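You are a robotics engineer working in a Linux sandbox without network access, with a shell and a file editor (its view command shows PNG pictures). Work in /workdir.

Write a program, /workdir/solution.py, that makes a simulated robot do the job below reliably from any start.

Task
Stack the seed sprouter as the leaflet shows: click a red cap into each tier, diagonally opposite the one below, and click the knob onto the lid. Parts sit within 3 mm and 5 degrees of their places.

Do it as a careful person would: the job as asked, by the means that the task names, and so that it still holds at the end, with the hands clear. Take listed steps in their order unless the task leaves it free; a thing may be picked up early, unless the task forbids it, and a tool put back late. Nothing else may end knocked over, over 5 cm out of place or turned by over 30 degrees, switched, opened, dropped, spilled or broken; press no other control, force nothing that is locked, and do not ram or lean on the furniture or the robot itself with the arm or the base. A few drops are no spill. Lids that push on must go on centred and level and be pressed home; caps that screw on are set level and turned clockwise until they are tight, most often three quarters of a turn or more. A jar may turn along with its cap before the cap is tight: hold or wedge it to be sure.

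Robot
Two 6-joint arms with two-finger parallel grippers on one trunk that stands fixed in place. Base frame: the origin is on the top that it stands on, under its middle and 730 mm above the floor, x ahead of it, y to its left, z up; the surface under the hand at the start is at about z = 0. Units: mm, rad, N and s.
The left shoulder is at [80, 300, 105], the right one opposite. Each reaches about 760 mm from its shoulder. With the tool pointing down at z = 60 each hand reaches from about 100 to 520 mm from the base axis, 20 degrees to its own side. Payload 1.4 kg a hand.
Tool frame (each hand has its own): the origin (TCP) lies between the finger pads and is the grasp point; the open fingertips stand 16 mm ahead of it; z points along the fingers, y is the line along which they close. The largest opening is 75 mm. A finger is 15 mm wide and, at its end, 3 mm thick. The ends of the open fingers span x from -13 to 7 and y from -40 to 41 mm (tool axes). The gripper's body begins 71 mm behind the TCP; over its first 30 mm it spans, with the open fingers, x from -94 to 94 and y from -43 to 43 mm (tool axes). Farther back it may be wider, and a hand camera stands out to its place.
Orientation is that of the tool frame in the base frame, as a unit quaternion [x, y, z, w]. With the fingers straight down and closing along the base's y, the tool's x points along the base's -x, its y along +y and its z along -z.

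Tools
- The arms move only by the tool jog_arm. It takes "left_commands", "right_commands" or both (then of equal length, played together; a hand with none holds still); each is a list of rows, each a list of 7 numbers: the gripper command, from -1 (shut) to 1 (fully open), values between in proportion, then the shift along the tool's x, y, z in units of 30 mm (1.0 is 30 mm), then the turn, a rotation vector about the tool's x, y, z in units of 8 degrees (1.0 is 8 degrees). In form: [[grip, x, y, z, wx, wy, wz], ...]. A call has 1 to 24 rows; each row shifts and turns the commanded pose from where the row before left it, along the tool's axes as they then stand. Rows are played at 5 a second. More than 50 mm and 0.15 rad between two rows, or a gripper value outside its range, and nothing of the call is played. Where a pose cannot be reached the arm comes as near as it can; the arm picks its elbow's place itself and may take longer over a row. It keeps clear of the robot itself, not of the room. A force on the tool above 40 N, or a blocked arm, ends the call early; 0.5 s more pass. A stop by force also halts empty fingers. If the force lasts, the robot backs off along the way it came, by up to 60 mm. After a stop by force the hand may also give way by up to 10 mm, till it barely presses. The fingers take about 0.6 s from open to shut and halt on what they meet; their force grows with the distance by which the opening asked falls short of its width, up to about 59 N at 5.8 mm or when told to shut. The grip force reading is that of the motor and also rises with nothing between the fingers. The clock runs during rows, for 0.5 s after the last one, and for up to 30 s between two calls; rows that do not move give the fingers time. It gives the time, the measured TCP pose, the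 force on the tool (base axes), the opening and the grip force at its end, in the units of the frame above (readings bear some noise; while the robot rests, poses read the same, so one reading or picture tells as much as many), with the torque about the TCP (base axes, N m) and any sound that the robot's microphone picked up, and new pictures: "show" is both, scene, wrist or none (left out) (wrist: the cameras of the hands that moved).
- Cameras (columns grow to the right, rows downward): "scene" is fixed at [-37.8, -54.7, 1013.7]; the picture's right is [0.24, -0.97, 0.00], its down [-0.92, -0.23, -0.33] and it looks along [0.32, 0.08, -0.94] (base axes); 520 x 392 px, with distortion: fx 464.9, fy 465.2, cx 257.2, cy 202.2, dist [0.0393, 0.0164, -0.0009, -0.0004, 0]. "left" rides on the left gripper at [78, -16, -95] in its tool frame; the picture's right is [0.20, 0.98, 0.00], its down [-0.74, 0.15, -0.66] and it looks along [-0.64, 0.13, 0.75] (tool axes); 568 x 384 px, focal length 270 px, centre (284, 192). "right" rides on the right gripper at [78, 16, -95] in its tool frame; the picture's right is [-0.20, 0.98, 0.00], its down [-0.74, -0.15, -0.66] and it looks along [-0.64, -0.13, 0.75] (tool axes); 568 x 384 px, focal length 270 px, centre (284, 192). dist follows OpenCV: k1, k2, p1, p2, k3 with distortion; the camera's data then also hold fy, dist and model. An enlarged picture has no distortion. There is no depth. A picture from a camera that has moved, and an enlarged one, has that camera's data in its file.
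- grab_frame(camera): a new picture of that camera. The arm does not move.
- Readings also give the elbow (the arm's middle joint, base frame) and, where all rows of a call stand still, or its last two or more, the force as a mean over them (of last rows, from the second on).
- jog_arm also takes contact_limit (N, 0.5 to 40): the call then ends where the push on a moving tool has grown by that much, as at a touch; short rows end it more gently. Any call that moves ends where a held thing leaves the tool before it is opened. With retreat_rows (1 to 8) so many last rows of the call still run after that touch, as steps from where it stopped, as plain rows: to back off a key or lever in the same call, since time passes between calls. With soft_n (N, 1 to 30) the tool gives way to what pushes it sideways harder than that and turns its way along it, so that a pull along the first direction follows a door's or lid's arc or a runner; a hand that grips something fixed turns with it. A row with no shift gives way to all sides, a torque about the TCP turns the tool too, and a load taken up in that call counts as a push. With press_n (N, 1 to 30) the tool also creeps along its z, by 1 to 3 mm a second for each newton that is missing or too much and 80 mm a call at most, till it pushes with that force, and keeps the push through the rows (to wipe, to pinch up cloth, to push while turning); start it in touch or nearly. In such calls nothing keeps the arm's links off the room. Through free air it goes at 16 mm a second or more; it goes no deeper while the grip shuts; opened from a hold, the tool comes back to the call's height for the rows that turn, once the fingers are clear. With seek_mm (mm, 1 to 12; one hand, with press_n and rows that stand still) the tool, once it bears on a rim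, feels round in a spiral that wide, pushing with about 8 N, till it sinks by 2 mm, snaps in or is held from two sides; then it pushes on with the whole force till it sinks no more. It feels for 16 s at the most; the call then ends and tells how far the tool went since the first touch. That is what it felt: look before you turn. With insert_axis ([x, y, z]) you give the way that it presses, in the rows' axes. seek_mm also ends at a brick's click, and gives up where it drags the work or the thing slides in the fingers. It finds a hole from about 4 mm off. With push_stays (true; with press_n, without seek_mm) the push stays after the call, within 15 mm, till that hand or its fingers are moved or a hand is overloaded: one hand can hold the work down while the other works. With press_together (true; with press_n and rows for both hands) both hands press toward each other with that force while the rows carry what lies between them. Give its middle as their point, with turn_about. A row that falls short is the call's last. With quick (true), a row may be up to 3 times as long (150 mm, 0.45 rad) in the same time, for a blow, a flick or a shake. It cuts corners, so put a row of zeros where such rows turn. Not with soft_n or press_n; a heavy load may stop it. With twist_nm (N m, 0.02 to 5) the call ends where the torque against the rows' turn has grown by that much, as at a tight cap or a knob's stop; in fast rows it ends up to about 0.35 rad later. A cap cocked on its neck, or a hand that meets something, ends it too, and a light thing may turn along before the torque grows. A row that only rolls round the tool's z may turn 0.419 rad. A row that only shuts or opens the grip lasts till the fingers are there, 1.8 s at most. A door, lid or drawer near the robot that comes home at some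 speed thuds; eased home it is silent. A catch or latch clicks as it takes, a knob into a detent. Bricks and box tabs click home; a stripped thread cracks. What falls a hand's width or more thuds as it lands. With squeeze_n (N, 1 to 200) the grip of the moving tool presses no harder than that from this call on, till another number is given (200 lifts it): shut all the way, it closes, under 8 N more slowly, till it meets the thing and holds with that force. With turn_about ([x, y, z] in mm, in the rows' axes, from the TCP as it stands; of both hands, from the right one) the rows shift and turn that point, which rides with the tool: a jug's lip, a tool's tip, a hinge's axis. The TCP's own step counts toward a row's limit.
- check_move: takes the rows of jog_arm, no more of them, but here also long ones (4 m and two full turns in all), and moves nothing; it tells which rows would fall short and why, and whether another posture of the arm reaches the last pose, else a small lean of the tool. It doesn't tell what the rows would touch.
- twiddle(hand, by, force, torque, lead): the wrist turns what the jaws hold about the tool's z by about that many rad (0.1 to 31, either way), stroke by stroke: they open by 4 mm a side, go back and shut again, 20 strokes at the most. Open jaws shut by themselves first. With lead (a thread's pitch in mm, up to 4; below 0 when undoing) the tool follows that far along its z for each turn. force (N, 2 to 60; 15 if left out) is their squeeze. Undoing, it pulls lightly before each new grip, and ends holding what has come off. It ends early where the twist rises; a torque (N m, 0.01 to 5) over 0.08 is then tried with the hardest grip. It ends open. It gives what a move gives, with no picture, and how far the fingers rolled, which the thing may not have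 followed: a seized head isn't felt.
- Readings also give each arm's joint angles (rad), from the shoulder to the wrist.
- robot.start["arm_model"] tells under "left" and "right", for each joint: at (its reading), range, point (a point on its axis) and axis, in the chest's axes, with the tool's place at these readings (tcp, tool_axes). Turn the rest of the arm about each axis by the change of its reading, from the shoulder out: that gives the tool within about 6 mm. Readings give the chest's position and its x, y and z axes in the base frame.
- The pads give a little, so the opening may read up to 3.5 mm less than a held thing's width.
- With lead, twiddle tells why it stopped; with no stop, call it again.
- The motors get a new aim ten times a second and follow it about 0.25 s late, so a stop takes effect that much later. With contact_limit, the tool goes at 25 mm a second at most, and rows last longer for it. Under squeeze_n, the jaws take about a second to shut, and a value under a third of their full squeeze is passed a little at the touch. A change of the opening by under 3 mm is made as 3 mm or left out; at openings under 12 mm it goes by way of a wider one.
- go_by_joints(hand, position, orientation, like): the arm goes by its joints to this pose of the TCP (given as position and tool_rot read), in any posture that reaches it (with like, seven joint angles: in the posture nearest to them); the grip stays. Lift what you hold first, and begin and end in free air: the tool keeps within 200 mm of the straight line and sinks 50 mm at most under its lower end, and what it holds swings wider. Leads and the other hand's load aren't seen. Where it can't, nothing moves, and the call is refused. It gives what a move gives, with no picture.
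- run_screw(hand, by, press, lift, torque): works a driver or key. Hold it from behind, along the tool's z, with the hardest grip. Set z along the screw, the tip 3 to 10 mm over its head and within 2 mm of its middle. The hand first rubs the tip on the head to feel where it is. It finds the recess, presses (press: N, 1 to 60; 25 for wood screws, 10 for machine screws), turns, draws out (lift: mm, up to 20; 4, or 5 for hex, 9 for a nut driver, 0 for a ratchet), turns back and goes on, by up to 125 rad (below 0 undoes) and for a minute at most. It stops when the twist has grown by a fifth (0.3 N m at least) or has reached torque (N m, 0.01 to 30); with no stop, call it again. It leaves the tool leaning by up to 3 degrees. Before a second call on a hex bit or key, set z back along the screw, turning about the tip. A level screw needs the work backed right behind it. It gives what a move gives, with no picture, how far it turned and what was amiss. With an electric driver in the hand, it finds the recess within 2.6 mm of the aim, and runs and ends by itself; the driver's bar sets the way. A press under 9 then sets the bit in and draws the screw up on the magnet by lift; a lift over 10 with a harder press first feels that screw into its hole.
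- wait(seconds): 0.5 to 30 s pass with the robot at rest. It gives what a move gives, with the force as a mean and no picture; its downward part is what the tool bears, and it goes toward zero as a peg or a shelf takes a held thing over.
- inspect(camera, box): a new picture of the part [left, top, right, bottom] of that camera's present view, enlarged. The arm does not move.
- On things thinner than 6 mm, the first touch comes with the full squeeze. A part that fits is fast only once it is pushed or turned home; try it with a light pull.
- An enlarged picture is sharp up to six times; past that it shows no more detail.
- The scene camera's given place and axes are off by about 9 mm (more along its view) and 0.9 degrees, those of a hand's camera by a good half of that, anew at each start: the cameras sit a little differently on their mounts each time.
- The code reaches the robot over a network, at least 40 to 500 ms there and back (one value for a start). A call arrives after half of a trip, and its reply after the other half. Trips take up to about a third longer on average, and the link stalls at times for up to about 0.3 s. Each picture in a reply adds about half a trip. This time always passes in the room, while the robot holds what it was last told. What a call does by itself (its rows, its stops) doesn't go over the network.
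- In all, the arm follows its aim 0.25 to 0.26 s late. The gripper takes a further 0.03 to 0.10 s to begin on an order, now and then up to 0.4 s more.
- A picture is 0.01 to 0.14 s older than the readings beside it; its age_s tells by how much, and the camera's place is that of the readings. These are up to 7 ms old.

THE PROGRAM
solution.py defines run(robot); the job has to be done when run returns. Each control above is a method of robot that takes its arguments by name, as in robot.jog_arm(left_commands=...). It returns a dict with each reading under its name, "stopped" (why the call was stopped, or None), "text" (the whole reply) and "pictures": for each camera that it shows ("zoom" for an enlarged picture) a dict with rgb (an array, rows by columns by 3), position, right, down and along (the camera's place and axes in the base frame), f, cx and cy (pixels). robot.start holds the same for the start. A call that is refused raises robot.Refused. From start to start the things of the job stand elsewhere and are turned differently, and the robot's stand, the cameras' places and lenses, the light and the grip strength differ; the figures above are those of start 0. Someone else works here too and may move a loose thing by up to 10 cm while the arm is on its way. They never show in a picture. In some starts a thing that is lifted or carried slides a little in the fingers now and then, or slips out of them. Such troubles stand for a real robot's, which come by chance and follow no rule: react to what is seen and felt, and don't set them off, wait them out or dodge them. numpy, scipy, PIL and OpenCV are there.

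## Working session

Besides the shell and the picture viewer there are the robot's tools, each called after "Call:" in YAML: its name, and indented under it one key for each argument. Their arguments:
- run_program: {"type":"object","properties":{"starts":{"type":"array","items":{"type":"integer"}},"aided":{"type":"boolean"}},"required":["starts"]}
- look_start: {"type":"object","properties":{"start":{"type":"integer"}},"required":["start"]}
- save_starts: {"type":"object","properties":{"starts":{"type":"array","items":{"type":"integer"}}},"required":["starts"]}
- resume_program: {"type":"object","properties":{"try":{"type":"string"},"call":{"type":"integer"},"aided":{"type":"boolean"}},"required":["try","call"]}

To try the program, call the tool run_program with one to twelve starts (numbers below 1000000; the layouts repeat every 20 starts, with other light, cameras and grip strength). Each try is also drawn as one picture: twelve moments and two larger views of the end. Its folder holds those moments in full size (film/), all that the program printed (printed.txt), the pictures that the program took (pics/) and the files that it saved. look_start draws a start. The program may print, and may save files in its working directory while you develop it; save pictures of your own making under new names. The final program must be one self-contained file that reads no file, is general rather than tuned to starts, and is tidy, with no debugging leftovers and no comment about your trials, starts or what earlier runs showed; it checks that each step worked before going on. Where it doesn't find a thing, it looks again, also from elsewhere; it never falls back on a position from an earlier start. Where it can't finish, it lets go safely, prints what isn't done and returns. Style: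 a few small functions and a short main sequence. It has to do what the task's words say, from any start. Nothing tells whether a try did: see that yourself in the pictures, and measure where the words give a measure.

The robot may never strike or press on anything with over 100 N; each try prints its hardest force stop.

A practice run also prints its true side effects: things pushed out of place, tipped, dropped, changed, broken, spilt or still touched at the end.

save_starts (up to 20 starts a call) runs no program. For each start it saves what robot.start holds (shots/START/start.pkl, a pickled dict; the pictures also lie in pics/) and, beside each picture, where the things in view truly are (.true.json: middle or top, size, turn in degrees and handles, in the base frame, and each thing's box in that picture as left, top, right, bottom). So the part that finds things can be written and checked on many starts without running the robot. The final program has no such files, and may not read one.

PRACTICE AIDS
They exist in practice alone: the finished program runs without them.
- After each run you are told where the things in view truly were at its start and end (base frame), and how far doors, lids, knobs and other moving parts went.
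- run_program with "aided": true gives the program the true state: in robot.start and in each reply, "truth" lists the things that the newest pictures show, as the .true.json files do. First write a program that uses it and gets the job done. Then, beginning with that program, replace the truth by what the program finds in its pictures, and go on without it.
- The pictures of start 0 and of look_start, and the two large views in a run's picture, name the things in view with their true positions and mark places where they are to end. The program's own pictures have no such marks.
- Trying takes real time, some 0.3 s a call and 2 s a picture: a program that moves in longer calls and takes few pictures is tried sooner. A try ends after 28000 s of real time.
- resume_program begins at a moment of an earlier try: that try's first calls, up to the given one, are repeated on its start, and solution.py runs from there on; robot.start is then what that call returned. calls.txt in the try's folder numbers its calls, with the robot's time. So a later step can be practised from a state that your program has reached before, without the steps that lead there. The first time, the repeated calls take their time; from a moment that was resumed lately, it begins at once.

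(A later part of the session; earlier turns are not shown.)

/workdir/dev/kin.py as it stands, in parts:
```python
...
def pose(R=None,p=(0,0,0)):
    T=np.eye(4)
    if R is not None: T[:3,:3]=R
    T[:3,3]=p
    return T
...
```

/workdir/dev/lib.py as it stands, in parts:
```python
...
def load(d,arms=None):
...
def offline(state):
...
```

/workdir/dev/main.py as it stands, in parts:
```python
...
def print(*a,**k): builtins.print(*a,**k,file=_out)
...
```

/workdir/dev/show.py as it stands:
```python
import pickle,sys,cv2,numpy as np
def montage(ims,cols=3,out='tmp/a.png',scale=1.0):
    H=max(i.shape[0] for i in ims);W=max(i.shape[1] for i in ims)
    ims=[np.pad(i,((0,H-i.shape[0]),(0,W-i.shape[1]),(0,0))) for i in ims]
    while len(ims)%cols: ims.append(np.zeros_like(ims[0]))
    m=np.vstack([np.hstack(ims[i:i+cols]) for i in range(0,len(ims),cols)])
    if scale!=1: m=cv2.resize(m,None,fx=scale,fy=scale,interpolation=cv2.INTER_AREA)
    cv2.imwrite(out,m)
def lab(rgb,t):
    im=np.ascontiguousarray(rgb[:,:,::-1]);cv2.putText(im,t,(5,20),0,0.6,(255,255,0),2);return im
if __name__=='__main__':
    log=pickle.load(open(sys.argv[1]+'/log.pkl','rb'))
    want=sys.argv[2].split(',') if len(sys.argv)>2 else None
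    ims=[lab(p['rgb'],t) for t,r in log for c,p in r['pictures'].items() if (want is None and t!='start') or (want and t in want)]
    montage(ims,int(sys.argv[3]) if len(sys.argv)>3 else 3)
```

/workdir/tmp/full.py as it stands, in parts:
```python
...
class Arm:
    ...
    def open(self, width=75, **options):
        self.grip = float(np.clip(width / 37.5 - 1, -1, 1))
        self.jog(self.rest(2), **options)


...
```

```bash
cd /workdir && cat src/g_plan.py src/h_find.py
```

```text
# ---------------------------------------------------------------- choosing grips

THICKNESS = {'tier': WALL, 'lid': 2 * PEG, 'cap': 18, 'knob': 30}
GRIP_Z = {'tier': 26, 'lid': LID_TOP + 6.5, 'cap': 13, 'knob': 20}
PAD, WIDE, NARROW, HOVER = 12, 24, 10, 35
Move = namedtuple('Move', 'score arm start grip width target rough', defaults=[-9] + [None] * 5 + [False])


def upright(pose):
    return lean(pose) < radians(12)


def spins(count):
    return turn('z', np.arange(count) * 2 * pi / count)


def slant(tools):
    return pi - lean(tools)


def grips(kind, pose):
    """Tool poses, in a part's frame, in which the fingers can hold it."""
    if kind == 'tier':
        wall, flip, tilt = grid(np.arange(4) * pi / 2, (0, pi), radians(np.arange(-40, 41, 5)))
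        found = turn('z', wall) @ move(y=HALF - WALL / 2) @ pointing_down(flip, tilt)
    else:
        found = pointing_down(*grid(radians(np.arange(0, 360, 15 if kind == 'lid' else 180)), radians(np.arange(-180, 180, 4))))
    return move(z=GRIP_Z[kind]) @ found[slant(pose @ found) < radians(51)] @ move(z=-PAD)


def rough_grips(part):
    """Grips from any side, for a small part in a tight place; it turns as the fingers shut."""
    yaw, tilt, sway = grid(radians(np.arange(0, 360, 10)), radians(np.arange(-30, 31, 10)), radians(np.arange(-24, 25, 8)))
    return inv(part.pose) @ move(*part.middle) @ pointing_down(yaw, tilt) @ turn('x', sway) @ move(z=2 - PAD)


def rate(arm, tools, width, ignore=()):
    """How well the arm can work at these tool poses and above them: up to 1, under 0 not at all."""
    joints = inverse(arm.side, np.stack([tools, move(z=HOVER) @ tools]))
    score = np.minimum((slack(joints - arm.offset).min(0) - 0.03) / 0.15, 1) - 2 * (slant(tools) > radians(51))
    good = score > 0
    things, floor = arm.clearance(joints[:, good], width, ignore)
    score[good] = np.min([score[good], things.min(0) / 7, floor[0] / 3 + 0.5], axis=0)
    return score


def best_move(arm, part, targets, merits, rough=False):
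    """The best grip, and target, for taking a part to one of these poses."""
    kind, best = part.kind, Move()
    starts = part.pose @ spins(24 if kind in ROUND and abs(part.pose[2, 2]) > 0.95 and not rough else 1)
    choices = rough_grips(part) if rough else grips(kind, part.pose)
    thickness = 1.2 * HEIGHT[kind] if rough else THICKNESS[kind]
    for gap, handicap in ((WIDE, 0), (NARROW, 0.35)):
        first = rate(arm, starts[:, None] @ choices, thickness + gap, [part] * (kind != 'tier'))
        usable = np.argsort(-first.max(0))[:min((first.max(0) > 0).sum(), 40 if rough else 400)]
        if len(usable) and len(targets) and best.score < 0.7 - handicap:
            found, start = choices[usable], starts[first.argmax(0)[usable]]
            tools = targets[:, None] @ found
            scores = np.minimum(rate(arm, tools, thickness + NARROW, [part]), first.max(0)[usable])
            scores = np.where(scores > 0, scores + merits[:, None] - 1 - handicap - 0.4 * rough, -9)
            scores -= 0.2 * (slant(tools) + slant(start @ found)) + 0.6 * arm.world.jitter(scores.shape)
            i, j = np.unravel_index(scores.argmax(), scores.shape)
            if scores[i, j] > best.score:
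                best = Move(scores[i, j], arm, start[j], found[j], thickness + gap, targets[i], rough)
    return best


def reach(arm, places):
    return norm(places[..., :2] - [60, 300 * arm.side], axis=-1)


def spots(arms, part, count=12):
    """Flat and free places for a part that these arms reach, and how good they are."""
    world, size = arms[0].world, RADIUS[part.kind]
    places = np.stack(grid(np.arange(110, 470, 15), np.arange(-520, 480, 15), [0.]), -1)
    places[:, 2], edge = world.floor(places), world.board_distance(places)
    merit = np.min([np.maximum(-edge - 0.6 * size, edge - size - 3) / 25,
                    (world.distance(places + [0, 0, 11], [part]) - size - 3) / (15 if size > 20 else 50)]
                   + [np.minimum(reach(a, places) - 130, 600 - reach(a, places)) / 120 for a in arms], axis=0).clip(None, 1)
    merit -= norm(places - part.middle, axis=1) / 3000
    rank, chosen = merit.copy(), []
    while len(chosen) < count and rank.max() > 0:
        chosen.append(rank.argmax())
        rank[norm(places - places[chosen[-1]], axis=1) < 45] = 0
    return places[chosen], merit[chosen]


def resting(arm, part, leans, next_arm, next_grips, next_scores, rough=False):
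    """The best way to set a part down at one of these leans, so that next_arm can go on with one of next_grips."""
    places, merits = spots([arm, next_arm], part)
    if not len(places) or not len(next_grips):
        return Move()
    tilts = turn('y', radians([90 * round(leans[0] / 90), *leans]))
    tilts[:, 2, 3] = -apply(tilts, np.concatenate(SOLIDS[part.kind]))[..., 2].min(1)
    targets = move(*places.T)[:, None, None] @ spins(18)[:, None] @ tilts
    onward = rate(next_arm, targets[:, :, :1] @ next_grips, THICKNESS[part.kind] + WIDE, [part])
    onward = np.minimum(merits[:, None], np.minimum(onward, next_scores).max(-1))
    merits = onward[..., None] - radians(np.subtract(leans, leans[0]))
    return best_move(arm, part, targets[onward > 0, 1:].reshape(-1, 4, 4), merits[onward > 0].ravel(), rough)


def plan(arms, part, goals):
    """A part's next move, and whether it is the last: onto the stack, else to where it stands handier."""
    kind, near = part.kind, [arm for arm in arms if reach(arm, part.middle) < 680]
    merit = {arm: min(((480 if kind in ROUND else 620) - reach(arm, goals[0, :3, 3])) / 100, 1) for arm in arms}
    merit = {arm: value - min(max(merit.values()) - 1, 0) for arm, value in merit.items()}

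    def best(moves):
        return max([Move(), *moves], key=lambda m: m.score)

    def last_grips(arm):
        found = grips(kind, np.eye(4))
        scores = np.minimum(rate(arm, goals[:, None] @ found, THICKNESS[kind] + NARROW, [part]).max(0), merit[arm])
        return arm, found[scores > 0], scores[scores > 0]

    def handing(leans):
        return best(resting(arm, part, leans, *last_grips(builder)) for arm in near for builder in arms)

    ready = kind not in ROUND or upright(part.pose)
    if ready:
        first = best(best_move(arm, part, goals, np.full(len(goals), merit[arm])) for arm in near if merit[arm] > 0)
        second = first if first.score > 0.4 else handing((0,))
    else:
        first = handing((5, 12, 19))
        steep = move(z=GRIP_Z[kind]) @ pointing_down([0, pi], radians([60, -46])) @ move(z=-PAD)
        second = first if first.score > -0.2 else best(
            resting(arm, part, (90, 100, 108), arm, steep, 1, rough) for arm in near for rough in (False, True))
    if first.score > max(second.score - (0.4 if ready else 1), -3):
        return first, ready
    return second, False


# ---------------------------------------------------------------- keeping track of the parts

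def measure(arm, part, guesses, reach):
    """The pose of a part that shows from here near one of these poses, the likeliest first; or None."""
    view = photograph(arm, apply(guesses[0], np.concatenate(SOLIDS[part.kind])), reach + 12)
    least = 0.55 if part.kind != 'tier' else 0.2 if arm.held and arm.held.kind == 'cap' else 0.4
    best = None
    for guess in guesses:
        pose, share = fit(view, part, inv(view.camera) @ guess, reach)
        if share > least and (part.kind != 'cap' or part is arm.held or open_end(view, pose) >= 0):
            best, least = view.camera @ pose, share + 0.1
        if least > 0.85:
            break
    return best


def confirm(arm, part):
    """Measure a part from where the hand is."""
    small = part.kind in ROUND
    shifts = np.r_[[[0, 0, 0]], ring(9, 0)[::6]] if small else np.zeros((1, 3))
    pose = measure(arm, part, move(*shifts.T) @ part.pose, 4 if small else 8)
    if pose is None:
        part.known = False
        raise Trouble('the %s is not where it was' % part.kind)
    arm.world.update(part, pose)


def visit(arm, part, distances, count, liking=lambda: np.zeros(3)):
    """Take the camera to up to count viewpoints of a part, each from another side."""
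    earlier = []
    for _ in range(count):
        joints, rays = viewpoints(arm, part, distances)
        if not len(joints):
            return
        cost = np.abs(joints - arm.joints).sum(1) + sum(40 * np.maximum(rays @ ray - 0.8, 0) for ray in earlier)
        best = (cost - 15 * np.minimum(np.abs(rays @ liking()), 0.65) + 8 * arm.world.jitter(len(cost))).argmin()
        arm.grip = -1.
        earlier.append(rays[best])
        if arrives(arm, joints[best]):
            yield len(earlier)


def unclaimed(view, part, place):
    """Whether no other known part accounts for something that shows at this place."""
    eye = view.camera[:3, 3]
    ray = (place - eye) / norm(place - eye)
    others = [p for p in view.arm.world.parts if p is not part and p.kind == part.kind and (p.known or p.kind in ROUND)]
    if part.kind in ROUND:
        return all(norm(np.cross(p.middle - eye, ray)) > (12 if p.known else 5) for p in others)
    return all(norm((p.pose[:3, 3] - place) * [1, 1, 4]) > 80 for p in others)


def examine_round(arm, part, distances):
    """Find out how a cap or the knob lies, from two sides or more."""
    kind, costs, axis, sure = part.kind, 0, np.zeros(3), part.kind == 'knob'
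    for number in visit(arm, part, distances, 5, lambda: axis * (not sure)):
        view = photograph(arm, corners(part), 25)
        patches = [p for p in blobs(view, kind, RADIUS[kind], 3 * RADIUS[kind], part.middle[2]) if unclaimed(view, part, p[0])]
        cost, poses = match_axes(view, kind, *min(patches, key=lambda p: norm(p[0] - part.middle))) if patches else ([1], 0)
        if np.min(cost) > 0.06:
            if number > 1 and not axis.any():
                break
            continue
        pose, share = fit_outline(view, inv(view.camera) @ poses[(costs + cost).argmin()], kind, 2)
        end, placed = open_end(view, pose) if kind == 'cap' else 0, view.camera @ pose
        costs, sure = costs + cost + (end * AXES[:, :3, 2] @ placed[:3, 2] < 0), sure or end != 0
        part.pose = axial(placed @ move(z=HEIGHT[kind]) @ turn('y', pi) if end < 0 else placed)
        if sure and share > 0.75 and abs(axis @ placed[:3, 2]) > 0.95:
            return part.pose
        axis = placed[:3, 2]
    return None


def examine(world, part):
    """Measure a part from close by, with the nearer arm if it can."""
    distances = (150, 180, 220) if part.kind in ROUND else (170, 220, 260, 310)
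    for arm in sorted(world.arms, key=lambda arm: reach(arm, part.middle) + 400 * world.jitter()):
        if len(viewpoints(arm, part, distances)[0]):
            poses = [examine_round(arm, part, distances)] if part.kind in ROUND else (
                measure(arm, part, [part.pose], 12) for _ in visit(arm, part, distances, 2))
            pose = next((pose for pose in poses if pose is not None), None)
            if pose is not None:
                world.update(part, pose)
            break
    return part.known


def candidates(view, part):
    """Rough poses of what could be the part in a picture."""
    world = view.arm.world
    if part.kind in ROUND:
        places = [world.landing(view.camera[:3, 3], place) for place in spot_small(view, part.kind)]
        return [move(*place) @ move(z=-HEIGHT[part.kind] / 2) for place in places if unclaimed(view, part, place)]
    if part in world.stack:
        levels = [part.pose[2, 3]]
    else:
        levels = [BOARD] + [world.top.pose[2, 3] + HEIGHT[world.top.kind] for _ in world.stack[:1]]
    finder = find_tiers if part.kind == 'tier' else find_yellow
    poses = [view.camera @ pose for level in levels for kind, pose, _ in finder(view, level) if kind == part.kind]
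    return [pose for pose in poses if unclaimed(view, part, pose[:3, 3])]


def searching(world, part):
    """Wide pictures: first of where the part was, then of the whole table."""
    spot = Part('cap', move(*part.pose[:3, 3]))
    arms = sorted(world.arms, key=lambda arm: reach(arm, spot.middle))
    for _ in visit(arms[0], spot, (300, 350), 3):
        yield photograph(arms[0])
    for arm in arms:
        yield from overview(arm)


def locate(world, part):
    """Measure a part where it was last seen; if it is not there, search for it."""
    if examine(world, part):
        return
    last, tried = part.pose, []
    for view in searching(world, part):
        for pose in candidates(view, part):
            if sum(norm(pose[:3, 3] - place) < 15 for place in tried) < 2:
                tried.append(pose[:3, 3])
                world.update(part, pose)
                part.known = False
                if examine(world, part):
                    return
    world.update(part, last)
    part.known = False
    raise Trouble('a %s is not to be found' % part.kind)
```

```bash
cd /workdir && cat src/i_handle.py src/j_main.py; cat dev/dbg.py
```

```text
# ---------------------------------------------------------------- handling

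SQUEEZE = {'tier': 30, 'lid': 40, 'cap': 40, 'knob': 40}
ENTRY = {'tier': FOOT, 'lid': FOOT, 'cap': 15, 'knob': 10}      # how far a part sinks into its seat


def holding(arm):
    return arm.width > 0.6 * THICKNESS[arm.held.kind]


def check_grip(arm):
    if not holding(arm):
        raise Trouble('the fingers do not hold the %s' % arm.held.kind)


def check_hold(arm):
    """Measure how the part sits in the fingers; it may have slid down or swung about the pads."""
    check_grip(arm)
    swing, slide = grid(radians([0, 14, -14, 28, -28]), (0, 3, 6))
    pads = arm.tool @ move(z=PAD)
    guesses = move(z=-slide) @ pads @ turn('y', swing) @ move(z=-PAD) @ arm.hold
    pose = measure(arm, arm.held, guesses, 3)
    if pose is None:
        raise Trouble('the %s has shifted in the fingers' % arm.held.kind)
    arm.hold = inv(arm.tool) @ pose


def pick(part, how):
    arm, part.pose = how.arm, how.start
    arm.open(how.width)
    arm.go(move(z=HOVER) @ part.pose @ how.grip)
    confirm(arm, part)
    tool = part.pose @ how.grip
    if norm(untwist(inv(how.start @ how.grip) @ tool) / np.repeat([12, 0.3], 3)) > 1:
        raise Trouble('the %s has moved' % part.kind)
    arm.line(tool)
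    arm.settle(tool)
    arm.held, part.known = part, False
    arm.hold = inv(arm.tool) @ part.pose
    arm.hold[1, 3] -= apply(arm.hold @ how.grip, [0, 0, PAD])[1]
    arm.open(0, squeeze_n=SQUEEZE[part.kind])
    check_grip(arm)
    arm.line(move(z=HOVER) @ tool)
    check_grip(arm)


def lower(arm, tool, entry=3, enough=-9):
    """Come straight down to a pose until something bears the hand or it is low enough; gives the height left."""
    arm.line(move(z=entry + 4) @ tool)
    arm.settle(move(z=entry + 4) @ tool, 0.5)
    for z in np.arange(entry + 1.5, -9, -2.5):
        short = arm.step(move(z=z) @ tool, 0)[2]
        if short > 4.5 or z + short < enough:
            break
    return z + short


def release(arm):
    """Let go where the hand is, and rise."""
    part, tool = arm.held, arm.tool
    arm.step(tool, 0)
    part.pose, arm.held = tool @ arm.hold, None
    arm.open(arm.width + NARROW + 2)
    arm.line(move(z=HOVER) @ tool)


def set_down(arm, tool):
    arm.go(move(z=HOVER) @ tool)
    check_grip(arm)
    lower(arm, tool)
    release(arm)


def seats(world, kind):
    """The poses in which a part sits right on the stack."""
    top = world.top
    if kind in ROUND:
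        return top.pose @ (move(*NOZZLE, RIB_Z) if kind == 'cap' else move(z=LID_TOP + 1)) @ spins(24)
    return top.pose @ move(z=HEIGHT[top.kind] - FOOT) @ (turn('z', [pi]) if kind == top.kind else spins(4))


def rub(arm, depth):
    """Slide the held part round on the edge where it has landed, until it has sunk by depth."""
    landed = arm.tool
    for radius in (0, 2, 3.5, 5, 6.5):
        circle = np.r_[ring(radius, 0)[::6], ring(radius / 2, 0)[::12]] if radius else []
        arm.jog(arm.rows([arm.bearing(move(*shift) @ landed, 5) for shift in circle]))
        arm.send(arm.bearing(landed, 6))
        if landed[2, 3] - arm.tool[2, 3] > depth:
            return True
    return False


def seat(arm):
    """Lower the held part into its seat; gives the seat."""
    world, part, entry = arm.world, arm.held, ENTRY[arm.held.kind]
    for _ in range(3):
        check_hold(arm)
        if part.kind in ROUND:
            confirm(arm, world.top)
        goals = seats(world, part.kind)
        tools = goals @ inv(arm.hold)
        best = np.abs(tools[:, :3, :3] - arm.tool[:3, :3]).sum((1, 2)).argmin()
        if not arm.reachable(tools[best], 0.01) or lean(inv(arm.tool) @ tools[best]) > 0.35:
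            raise Trouble('the %s sits askew in the fingers' % part.kind)
        if lower(arm, tools[best], entry, -9 if part.kind in ROUND else 1.5) > entry / 2 and rub(arm, 4):
            arm.line(move(*(arm.tool - tools[best])[:2, 3], -3) @ tools[best], 4, 0)
        if arm.tool[2, 3] - tools[best][2, 3] < entry / 2:
            return goals[best]
        arm.line(move(z=HOVER) @ tools[best])
    world.top.known = False
    raise Trouble('the %s does not go into its seat' % part.kind)


def click(arm, snaps):
    """Press the held part ever harder until it is heard to snap in."""
    tool = arm.tool
    for force in range(8, 40, 3):
        arm.send(arm.bearing(tool, force))
        if arm.snaps > snaps:
            return arm.step(move(z=-2) @ tool, 0)
    arm.line(move(z=HOVER) @ tool)
    raise Trouble('the %s does not click' % arm.held.kind)


def mount(part, how):
    """Take a part to the stack, put it in its place and see that it sits there."""
    arm, world, snaps = how.arm, how.arm.world, how.arm.snaps
    hover = inv(world.top.pose) @ move(z=HOVER) @ how.target @ how.grip
    if part.kind not in ROUND and norm(part.middle - world.top.middle) > 90:
        arm.open(how.width)
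        look = how.target @ how.grip @ move(20, 0, -40)
        arm.go(look if arm.reachable(look) else world.top.pose @ hover)
        confirm(arm, world.top)
    pick(part, how)
    arm.go(world.top.pose @ hover)
    goal = seat(arm)
    if part.kind in ROUND:
        click(arm, snaps)
    release(arm)
    if part.kind not in ROUND:
        confirm(arm, part)
        error = inv(goal) @ part.pose
        if norm(error[:2, 3]) > 8 or error[2, 3] > 3 or lean(error) > radians(2) or abs(heading(error)) > 0.1:
            raise Trouble('the %s does not sit right' % part.kind)
    measured, part.pose, part.known = part.pose, goal, True
    world.stack.append(part)
    if part.kind not in ROUND:
        world.update(part, measured)


def put_aside(arm):
    """Set the held part down on a free spot."""
    part, pose = arm.held, arm.tool @ arm.hold
    part.pose = pose
    if lean(pose) < radians(45):
        pose = levelled(pose)
    pose = move(*-pose[:3, 3]) @ pose
    pose[2, 3] = -apply(pose, np.concatenate(SOLIDS[part.kind]))[:, 2].min()
    places, merits = spots([arm], part)
    tools = move(*places.T)[:, None] @ spins(24) @ pose @ inv(arm.hold)
    scores = np.minimum(rate(arm, tools, arm.width + NARROW, [part]), merits[:, None])
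    if not (scores > 0).any():
        raise Trouble('there is no place for the %s' % part.kind)
    set_down(arm, tools.reshape(-1, 4, 4)[scores.argmax()])


def recover(arm):
    """After trouble: get the hand empty and up."""
    arm.regain()
    if arm.held and not holding(arm):
        eye = arm.tool @ arm.hold
        below = arm.world.landing(eye[:3, 3] + [0, 0, 100], eye[:3, 3] * [1, 1, 0] + [0, 0, 16])
        arm.held.pose = move(*below - [0, 0, 11]) @ turn('z', heading(eye))
        arm.held = None
    if arm.room(arm.joints) < 10 and arm.reachable(move(z=HOVER) @ arm.tool):
        arm.line(move(z=HOVER) @ arm.tool)
    if arm.held:
        put_aside(arm)


# ---------------------------------------------------------------- the job

ORDER = ['base', 'tier', 'cap', 'tier', 'cap', 'tier', 'cap', 'lid', 'knob']


def persist(world, step, *arguments, tries=16):
    """Repeat a step until it reports success; after trouble, first get the hands free."""
    world.setbacks, troubled = 0, False
    for _ in range(tries):
        try:
            for arm in world.arms * troubled:
                recover(arm)
            troubled = False
            if step(world, *arguments):
                return True
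        except Trouble as trouble:
            print('Setback:', trouble)
            world.setbacks, troubled = world.setbacks + 1, True
    return False


def take_stock(world):
    """Look closely at every part; the base starts the stack."""
    for part in world.parts:
        examine(world, part)
    base = world.loose('base')[0]
    if not base.known:
        locate(world, base)
    base.pose = levelled(base.pose)
    world.stack.append(base)
    return True


def add(world, kind):
    """One move toward putting a part of this kind on the stack; true once it is there."""
    for part in world.loose(kind) + [world.top]:
        if not part.known:
            locate(world, part)
    options = [(*plan(world.arms, part, seats(world, kind)), part) for part in world.loose(kind)]
    how, last, part = max(options, key=lambda option: option[0].score + 0.5 * option[1] - 0.5 * option[0].rough)
    if how.arm is None:
        raise Trouble('there is no way to grip a %s' % kind)
    if last:
        mount(part, how)
    else:
        pick(part, how)
        set_down(how.arm, how.target @ how.grip)
    return last


def withdraw(world):
    """Empty the hands and take them clear."""
    for arm in world.arms:
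        recover(arm)
        arm.travel(PARKED)
    return True


def run(robot):
    world = World()
    world.arms = [Arm(robot, name, world) for name in SIDES]
    if persist(world, survey, tries=3) and persist(world, take_stock, tries=4):
        for kind in ORDER[1:]:
            if not persist(world, add, kind):
                break
    persist(world, withdraw, tries=5)
    missing = ORDER[len(world.stack):]
    print('Not done, still to be stacked: ' + ', '.join(missing) if missing else 'The sprouter is stacked.')

import pickle,time
LOG=[];TAG=['']
_photograph=photograph
def photograph(arm,points=None,margin=12):
    return _photograph(arm,points,margin)
class Spy:
    def __init__(s,robot): s.robot=robot;s.start=robot.start;s.Refused=robot.Refused;s.calls=0;s.arms={};s.truth=robot.start.get('truth');s.last=robot.start
    def __getattr__(s,n):
        def f(**k):
            s.calls+=1
            try: r=getattr(s.robot,n)(**k)
            except s.Refused as e: print('  [call',s.calls,n,'REFUSED',e,']');raise
            if r.get('truth'): s.truth=r['truth']
            if 'time' in r: s.last=r
            if n=='inspect' and k['camera'] in s.arms:
                a=s.arms[k['camera']]
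                LOG.append(dict(tag=sys._getframe(3).f_code.co_name+TAG[0],arm=a.name,read=a.read.copy(),width=a.width,pic=r['pictures']['zoom'],truth=r.get('truth'),call=s.calls,
                    offset=a.offset.copy(),mount=a.mount.copy(),balance=a.balance,tips=a.tips,parts=[(p.kind,p.pose.copy()) for p in a.world.parts],held=a.held and (a.held.kind,a.hold.copy())))
            extra=[l for l in r.get('text','').split('\n') if l and not l.startswith(('time','left','right','chest'))]
            if extra and n not in('inspect','grab_frame') and extra!=['heard: snap']: print('  [call',s.calls,n,'says:',' | '.join(extra)[:120],']')
            return r
        return f
import sys
def save(): pickle.dump(LOG,open('log.pkl','wb'))
NAMES={'sprouter base':'base','sprouting tier':'tier','sprouter lid':'lid','siphon cap':'cap','sprouter knob':'knob'}
def truth_of(robot,part):
    c=[t for t in (robot.truth or []) if NAMES.get(t['name'])==part.kind]
    return min(c,key=lambda t:norm(part.middle-t['centre'])) if c else None
def dump_state(name,robot,world,arms):
    pickle.dump(dict(calls=robot.calls,parts=[dict(p.__dict__) for p in world.parts],stack=[world.parts.index(p) for p in world.stack],world={k:v for k,v in world.__dict__.items() if k not in('parts','arms','stack')},
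      arms=[{k:(world.parts.index(v) if k=='held' and v else v) for k,v in a.__dict__.items() if k not in('robot','world','reply')} for a in arms]),open(name,'wb'))
    print('state',name,'at call',robot.calls)
def load_state(name,robot,world,arms):
    S=pickle.load(open(name,'rb'));world.__dict__.update(S['world']);robot.calls=S['calls']
    for d in S['parts']:
        p=Part(d['kind'],d['pose']);p.__dict__.update(d);world.parts.append(p)
    world.stack=[world.parts[i] for i in S.get('stack',[])]
    for a,d in zip(arms,S['arms']):
        a.snaps=0;a.__dict__.update(d)
        if a.held is not None: a.held=world.parts[a.held]
def begin(robot,state=None):
    np.set_printoptions(precision=1,suppress=True,linewidth=200)
    robot=Spy(robot);world=World();arms=[Arm(robot,n,world) if not state else Arm.__new__(Arm) for n in SIDES]
    if state:
        load_state(state,robot,world,arms)
        for a in arms: a.robot,a.world=robot,world;a.note(robot.start) if a.name+'_position' in robot.start else None
    robot.arms={a.name:a for a in arms};world.arms=arms
    return robot,world,arms
def tr(robot,kind,near):
    c=[t for t in (robot.truth or []) if NAMES.get(t['name'])==kind]
    if not c: return None
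    t=min(c,key=lambda t:norm(np.array(near)-t['centre']));return t['centre'],t['yaw'],t['tilt'],t['foot_top_z']
def u6(T): return untwist(T)*np.repeat([1,57.3],3)
_measure=measure
def measure(arm,part,guesses,reach):
    global fit
    f=fit;keep=[]
    def fit(view,*a,**k):
        r=f(view,*a,**k);keep.append((r[1],r[0],view));return r
    try: P=_measure(arm,part,guesses,reach)
    finally: fit=f
    b=max(keep,key=lambda k:k[0]);guess=guesses[0];who=sys._getframe(1).f_code.co_name.replace('<genexpr>','look')
    LOG[-1]['fit']=(part.kind,b[1] if P is None else inv(b[2].camera)@P);LOG[-1]['tag']=who+' '+part.kind;LOG[-1]['guesses']=inv(b[2].camera)@np.array(guesses)
    print(f'  [{arm.robot.calls} #{len(LOG)-1}]',who,part.kind,'share',*['%.2f'%k[0] for k in keep[:6]],None if P is None else np.r_[P[:3,3]-guess[:3,3],u6(inv(guess)@P)[3:]],'w %.1f'%arm.width)
    return P
def say(m,last,part):
    print('PLAN',part.kind,m.arm.name,'%.2f'%m.score,'last' if last else 'lean %.0f'%np.degrees(lean(m.target)),'rough' if m.rough else '','w',m.width,'from',part.middle,'to',m.target[:3,3],'tilts %.0f %.0f'%tuple(-np.degrees(np.arcsin([(m.start@m.grip)[2,0],(m.target@m.grip)[2,0]]))))

def _wrap(name,show):
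    f=globals()[name]
    def g(*a,**k):
        r=f(*a,**k);show(r,*a,**k);return r
    globals()[name]=g
_wrap('plan',lambda r,arms,part,goals: say(*r,part) if r[0].arm else print('PLAN none',part.kind,part.middle))
_wrap('lower',lambda r,arm,tool,*a: print(f'  [{arm.robot.calls}] lower {arm.held.kind} rest %.1f'%r,(arm.tool[:3,3]-tool[:3,3])[:2],tr(arm.robot,arm.held.kind,(arm.tool@arm.hold)[:3,3])))
_wrap('examine',lambda r,world,part: print(f'  [{world.arms[0].robot.calls} #{len(LOG)-1}] examine',part.kind,r,part.middle,'lean %.0f yaw %.0f'%tuple(np.degrees([lean(part.pose),heading(part.pose)])),tr(world.arms[0].robot,part.kind,part.middle)))
_wrap('rub',lambda r,arm,d: print(f'  [{arm.robot.calls}] rub',r,tr(arm.robot,arm.held.kind,(arm.tool@arm.hold)[:3,3]),tr(arm.robot,arm.world.top.kind,arm.world.top.middle)))
_bearing=Arm.bearing
def bearing(s,tool,force):
    a=_bearing(s,tool,force);s.robot.pushed=(force,tool,slack(a));return a
Arm.bearing=bearing
_send=Arm.send
def send(s,aim):
    n=s.snaps;_send(s,aim)
    if s.snaps>n and 'pushed' in s.robot.__dict__:
        force,tool,sl=s.robot.pushed;print('    snap at',force,'F',np.array(s.reply[s.name+'_ft_force']),'moved',(s.tool-tool)[:3,3],'slack %.2f'%sl)
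Arm.send=send
```

```bash
cd /workdir && cat dev/lib.py; cat dev/ed.py; tail -30 runs/028_start78/out.txt | cut -c1-200; cat runs/028_start78/printed.txt | head
```

```text
import sys,pickle,glob,os
sys.path+=['/workdir/dev']
src=''.join(open(f).read() for f in sorted(glob.glob('/workdir/src/*.py')))
open('/workdir/tmp/full.py','w').write(src)
exec(compile(src,'/workdir/tmp/full.py','exec'))
from show import montage,lab
np.set_printoptions(precision=2,suppress=True,linewidth=200)
def nominal_mount(side):
    import kin;return kin.cam_nom('left' if side>0 else 'right')
class FakeArm:
    def __init__(s,name):
        s.name=name;s.side=SIDES[name];s.offset=np.zeros(6);s.mount=s.told_mount=nominal_mount(s.side);s.balance=np.ones(3,np.float32);s.held=None
def load(d,arms=None):
    L=pickle.load(open(d+'/log.pkl','rb'));arms=arms or {n:FakeArm(n) for n in SIDES};V=[]
    for e in L:
        if 'pic' not in e: continue
        a=arms[e['arm']];a.read=e['read'];a.width=e['width']
        if 'offset' in e:
            a=FakeArm(e['arm']);a.__dict__.update({k:e[k] for k in('read','width','offset','mount','balance','tips')})
        a.held=e.get('held');v=View(a,e['pic']);v.tag=e['tag'];v.e=e;V.append(v)
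    return L,arms,V
def draw(v,T,kind,im=None,col=(255,0,255)):
    im=np.ascontiguousarray(v.raw[:,:,::-1]) if im is None else im
    if kind=='tier':
        for y in range(-48,49,8):
            for x in (-48,16 if y in GAP_ROWS else 48):
                p=v.pixels(apply(T,[x,y,RIB_Z]))-.5;cv2.circle(im,tuple(int(k) for k in np.clip(p,-3e3,3e3)*8),6,col,-1,cv2.LINE_AA,3)
    for p in outline(v,T,kind)[1]-.5: cv2.circle(im,tuple(int(k) for k in np.clip(p,-3e3,3e3)*8),4,col,-1,cv2.LINE_AA,3)
    return im
def offline(state):
    S=pickle.load(open(state,'rb'));world=World();world.__dict__.update(S['world']);arms=[]
    for d in S['parts']:
        p=Part(d['kind'],d['pose']);p.__dict__.update(d);world.parts.append(p)
    for d in S['arms']:
        a=Arm.__new__(Arm);a.__dict__.update(d);a.world=world;arms.append(a)
        if a.held is not None: a.held=world.parts[a.held]
    world.arms=arms;world.stack=[world.parts[i] for i in S.get('stack',[])]
    return world,arms
def sub(p,a,b,n=1):
    p='/workdir/'+p;s=open(p).read();assert s.count(a)>=1,(p,a);assert n==0 or s.count(a)==1,('many',p,a);open(p,'w').write(s.replace(a,b))
def fn(p,name,new,indent=''):
    """replace a function"""
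    import re
    p='/workdir/'+p;s=open(p).read()
    m=re.search(r'^%sdef %s\(.*?(?=\n+(?:%s(?:def |@|class )|[A-Za-z#])|\Z)'%(indent,name,indent),s,re.S|re.M);assert m,name
    open(p,'w').write(s[:m.start()]+new.strip('\n')+(s[m.end():] or '\n'))
  [call 90 inspect REFUSED -9223372036854775808 is not a number from 0 to 568 ]
CRASH Traceback (most recent call last):
  File "solution.py", line 1719, in run
    if not persist(world,survey,tries=3): raise Trouble('survey')
           ~~~~~~~^^^^^^^^^^^^^^^^^^^^^^
  File "solution.py", line 1560, in persist
    if step(world, *arguments):
       ~~~~^^^^^^^^^^^^^^^^^^^
  File "solution.py", line 1094, in survey
    sights += study(arm, sorted(flat, key=lambda p: norm(p.pose[:2, 3] - [60, 300 * arm.side]))[:3])
              ~~~~~^^^^^^^^^^^^^^^^^^^^^^^^^^^^^^^^^^^^^^^^^^^^^^^^^^^^^^^^^^^^^^^^^^^^^^^^^^^^^^^^^
  File "solution.py", line 1062, in study
    view = photograph(arm, corners(part), 20)
  File "solution.py", line 1620, in photograph
    return _photograph(arm,points,margin)
  File "solution.py", line 1011, in photograph
    return View(arm, arm.robot.inspect(camera=arm.name, box=np.r_[low, low + size].astype(int).tolist())['pictures']['zoom'])
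                     ~~~~~~~~~~~~~~~~~^^^^^^^^^^^^^^^^^^^^^^^^^^^^^^^^^^^^^^^^^^^^^^^^^^^^^^^^^^^^^^^^^^
  File "solution.py", line 1626, in f
    try: r=getattr(s.robot,n)(**k)
           ~~~~~~~~~~~~~~~~~~^^^^^
           ~~~~~~~~~~~~^^
Refused: -9223372036854775808 is not a number from 0 to 568

state end.pkl at call 90
END c(-189,-253,9;6/90) c(112,387,19;135/90) l(82,-346,22;119/0) k(56,-233,24;42/0) b(0,0,25;0/0) t(-90,356,32;302/0) t(56,288,32;201/0) t(-77,-250,32;310/0)
solution.py:1011: RuntimeWarning: invalid value encountered in cast
  return View(arm, arm.robot.inspect(camera=arm.name, box=np.r_[low, low + size].astype(int).tolist())['pictures']['zoom'])
CRASH -9223372036854775808 is not a number from 0 to 568
```

```bash
cd /workdir && cat > tmp/q.py <<'E'
exec(open('/workdir/dev/lib.py').read())
L=pickle.load(open('runs/028_start78/log.pkl','rb'))
for i,e in enumerate(L):
    print(i,e['call'],e['tag'],e['arm'],e['read'],'off',np.degrees(e['offset']), None if e['tips'] is None else e['tips'].ravel(), len(e['parts']))
w,arms=offline('runs/028_start78/end.pkl')
for a in arms: print(a.read,a.offset,a.mount,a.aim,a.sag)
for p in w.parts: print(p.kind,p.pose[:3,3])
E
python3 tmp/q.py | cut -c1-220 | tail -42; tail -5 runs/028_start78/calls.txt | cut -c1-300
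```

```text
5 14 overview left [ 1.14 -0.24  1.82  1.38  1.95 -1.8 ] off [0. 0. 0. 0. 0. 0.] None 0
6 17 overview left [ 0.45 -0.    1.6   1.38  1.16  1.79] off [0. 0. 0. 0. 0. 0.] None 0
7 19 overview left [-0.05 -0.01  1.61  1.38  1.16  1.79] off [0. 0. 0. 0. 0. 0.] None 0
8 21 overview left [-0.54 -0.    1.6   1.38  1.16  1.79] off [0. 0. 0. 0. 0. 0.] None 0
9 23 overview left [-1.05  0.01  1.59  1.38  1.16  1.8 ] off [0. 0. 0. 0. 0. 0.] None 0
10 26 know_own_hand left [ 0.1  -0.09  1.79  1.37  1.29  0.91] off [0. 0. 0. 0. 0. 0.] None 0
11 28 know_own_hand left [ 0.35 -0.09  1.79  1.37  1.29  0.91] off [0. 0. 0. 0. 0. 0.] None 0
12 30 know_own_hand left [ 0.6  -0.09  1.8   1.37  1.3   0.91] off [0. 0. 0. 0. 0. 0.] None 0
13 34 overview right [-0.9  -0.25  1.82  1.37  1.94 -1.79] off [0. 0. 0. 0. 0. 0.] None 0
14 36 overview right [-0.46 -0.26  1.83  1.39  1.94 -1.79] off [0. 0. 0. 0. 0. 0.] None 0
15 38 overview right [-0.06 -0.25  1.83  1.38  1.94 -1.79] off [0. 0. 0. 0. 0. 0.] None 0
16 40 overview right [ 0.34 -0.25  1.82  1.38  1.94 -1.79] off [0. 0. 0. 0. 0. 0.] None 0
17 42 overview right [ 0.74 -0.24  1.81  1.39  1.94 -1.79] off [0. 0. 0. 0. 0. 0.] None 0
18 44 overview right [ 1.14 -0.24  1.81  1.38  1.94 -1.79] off [0. 0. 0. 0. 0. 0.] None 0
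19 47 overview right [ 0.45 -0.    1.6   1.38  1.16  1.78] off [0. 0. 0. 0. 0. 0.] None 0
20 49 overview right [-0.04  0.    1.6   1.38  1.16  1.8 ] off [0. 0. 0. 0. 0. 0.] None 0
21 51 overview right [-0.55  0.01  1.59  1.38  1.16  1.79] off [0. 0. 0. 0. 0. 0.] None 0
22 53 overview right [-1.04  0.01  1.6   1.38  1.16  1.8 ] off [0. 0. 0. 0. 0. 0.] None 0
23 56 know_own_hand right [ 0.1  -0.09  1.8   1.37  1.3   0.91] off [0. 0. 0. 0. 0. 0.] None 0
24 58 know_own_hand right [ 0.34 -0.09  1.8   1.37  1.29  0.91] off [0. 0. 0. 0. 0. 0.] None 0
25 60 know_own_hand right [ 0.6  -0.09  1.8   1.37  1.3   0.91] off [0. 0. 0. 0. 0. 0.] None 0
26 65 study left [ 1.71 -0.57  2.35  1.09  2.12 -1.53] off [ 0.73 -0.38  0.4   3.97 -0.95 -0.73] [-0.25 -0.17  0.21 -0.08] 5
27 69 study left [ 0.29 -0.1   1.84  1.43  1.03  1.77] off [ 0.73 -0.38  0.4   3.97 -0.95 -0.73] [-0.25 -0.17  0.21 -0.08] 5
28 72 study left [ 0.71 -0.    1.78  1.42  1.25 -1.89] off [ 0.73 -0.38  0.4   3.97 -0.95 -0.73] [-0.25 -0.17  0.21 -0.08] 5
29 75 study left [1.34 0.08 1.7  1.39 1.88 0.88] off [ 0.73 -0.38  0.4   3.97 -0.95 -0.73] [-0.25 -0.17  0.21 -0.08] 5
30 78 study left [ 1.24  0.44  1.39  1.36  2.14 -1.77] off [ 0.73 -0.38  0.4   3.97 -0.95 -0.73] [-0.25 -0.17  0.21 -0.08] 5
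31 81 study left [0.65 0.58 1.13 1.32 1.34 0.15] off [ 0.73 -0.38  0.4   3.97 -0.95 -0.73] [-0.25 -0.17  0.21 -0.08] 5
32 83 study left [0.82 0.59 1.12 1.42 1.75 1.89] off [ 0.73 -0.38  0.4   3.97 -0.95 -0.73] [-0.25 -0.17  0.21 -0.08] 5
33 87 study left [ 1.16 -0.07  2.03  0.75  2.04 -1.84] off [ 0.73 -0.38  0.4   3.97 -0.95 -0.73] [-0.25 -0.17  0.21 -0.08] 5
[ 1.31   nan   nan   nan  1.77 -0.23] [ 0.01 -0.01  0.01  0.07 -0.02 -0.01] [[  0.21  -0.74  -0.64  78.85]
 [  0.98   0.16   0.13 -13.71]
 [  0.    -0.66   0.75 -94.01]
 [  0.     0.     0.     1.  ]] [ 1.31  0.97  0.28  1.42  1.76 -0.22] [0. 0. 0. 0. 0. 0.]
[-0.99 -0.28  1.59  1.22  1.55  0.04] [-0.01 -0.02  0.03  0.08  0.01 -0.03] [[ -0.2   -0.74  -0.65  74.07]
 [  0.98  -0.15  -0.13  14.37]
 [  0.    -0.66   0.75 -95.5 ]
 [  0.     0.     0.     1.  ]] [-0.99 -0.28  1.57  1.22  1.56  0.03] [0. 0. 0. 0. 0. 0.]
tier [ 196.66 -530.25    9.97]
base [ 275.19 -279.46   -0.03]
tier [332.59   7.36  10.02]
lid [ 353.39 -626.65   10.01]
tier [187.98  76.96  10.01]
86 201.9 s jog_arm
87 202.1 s inspect
88 207.7 s jog_arm
89 212.2 s jog_arm
90 212.6 s grab_frame
```

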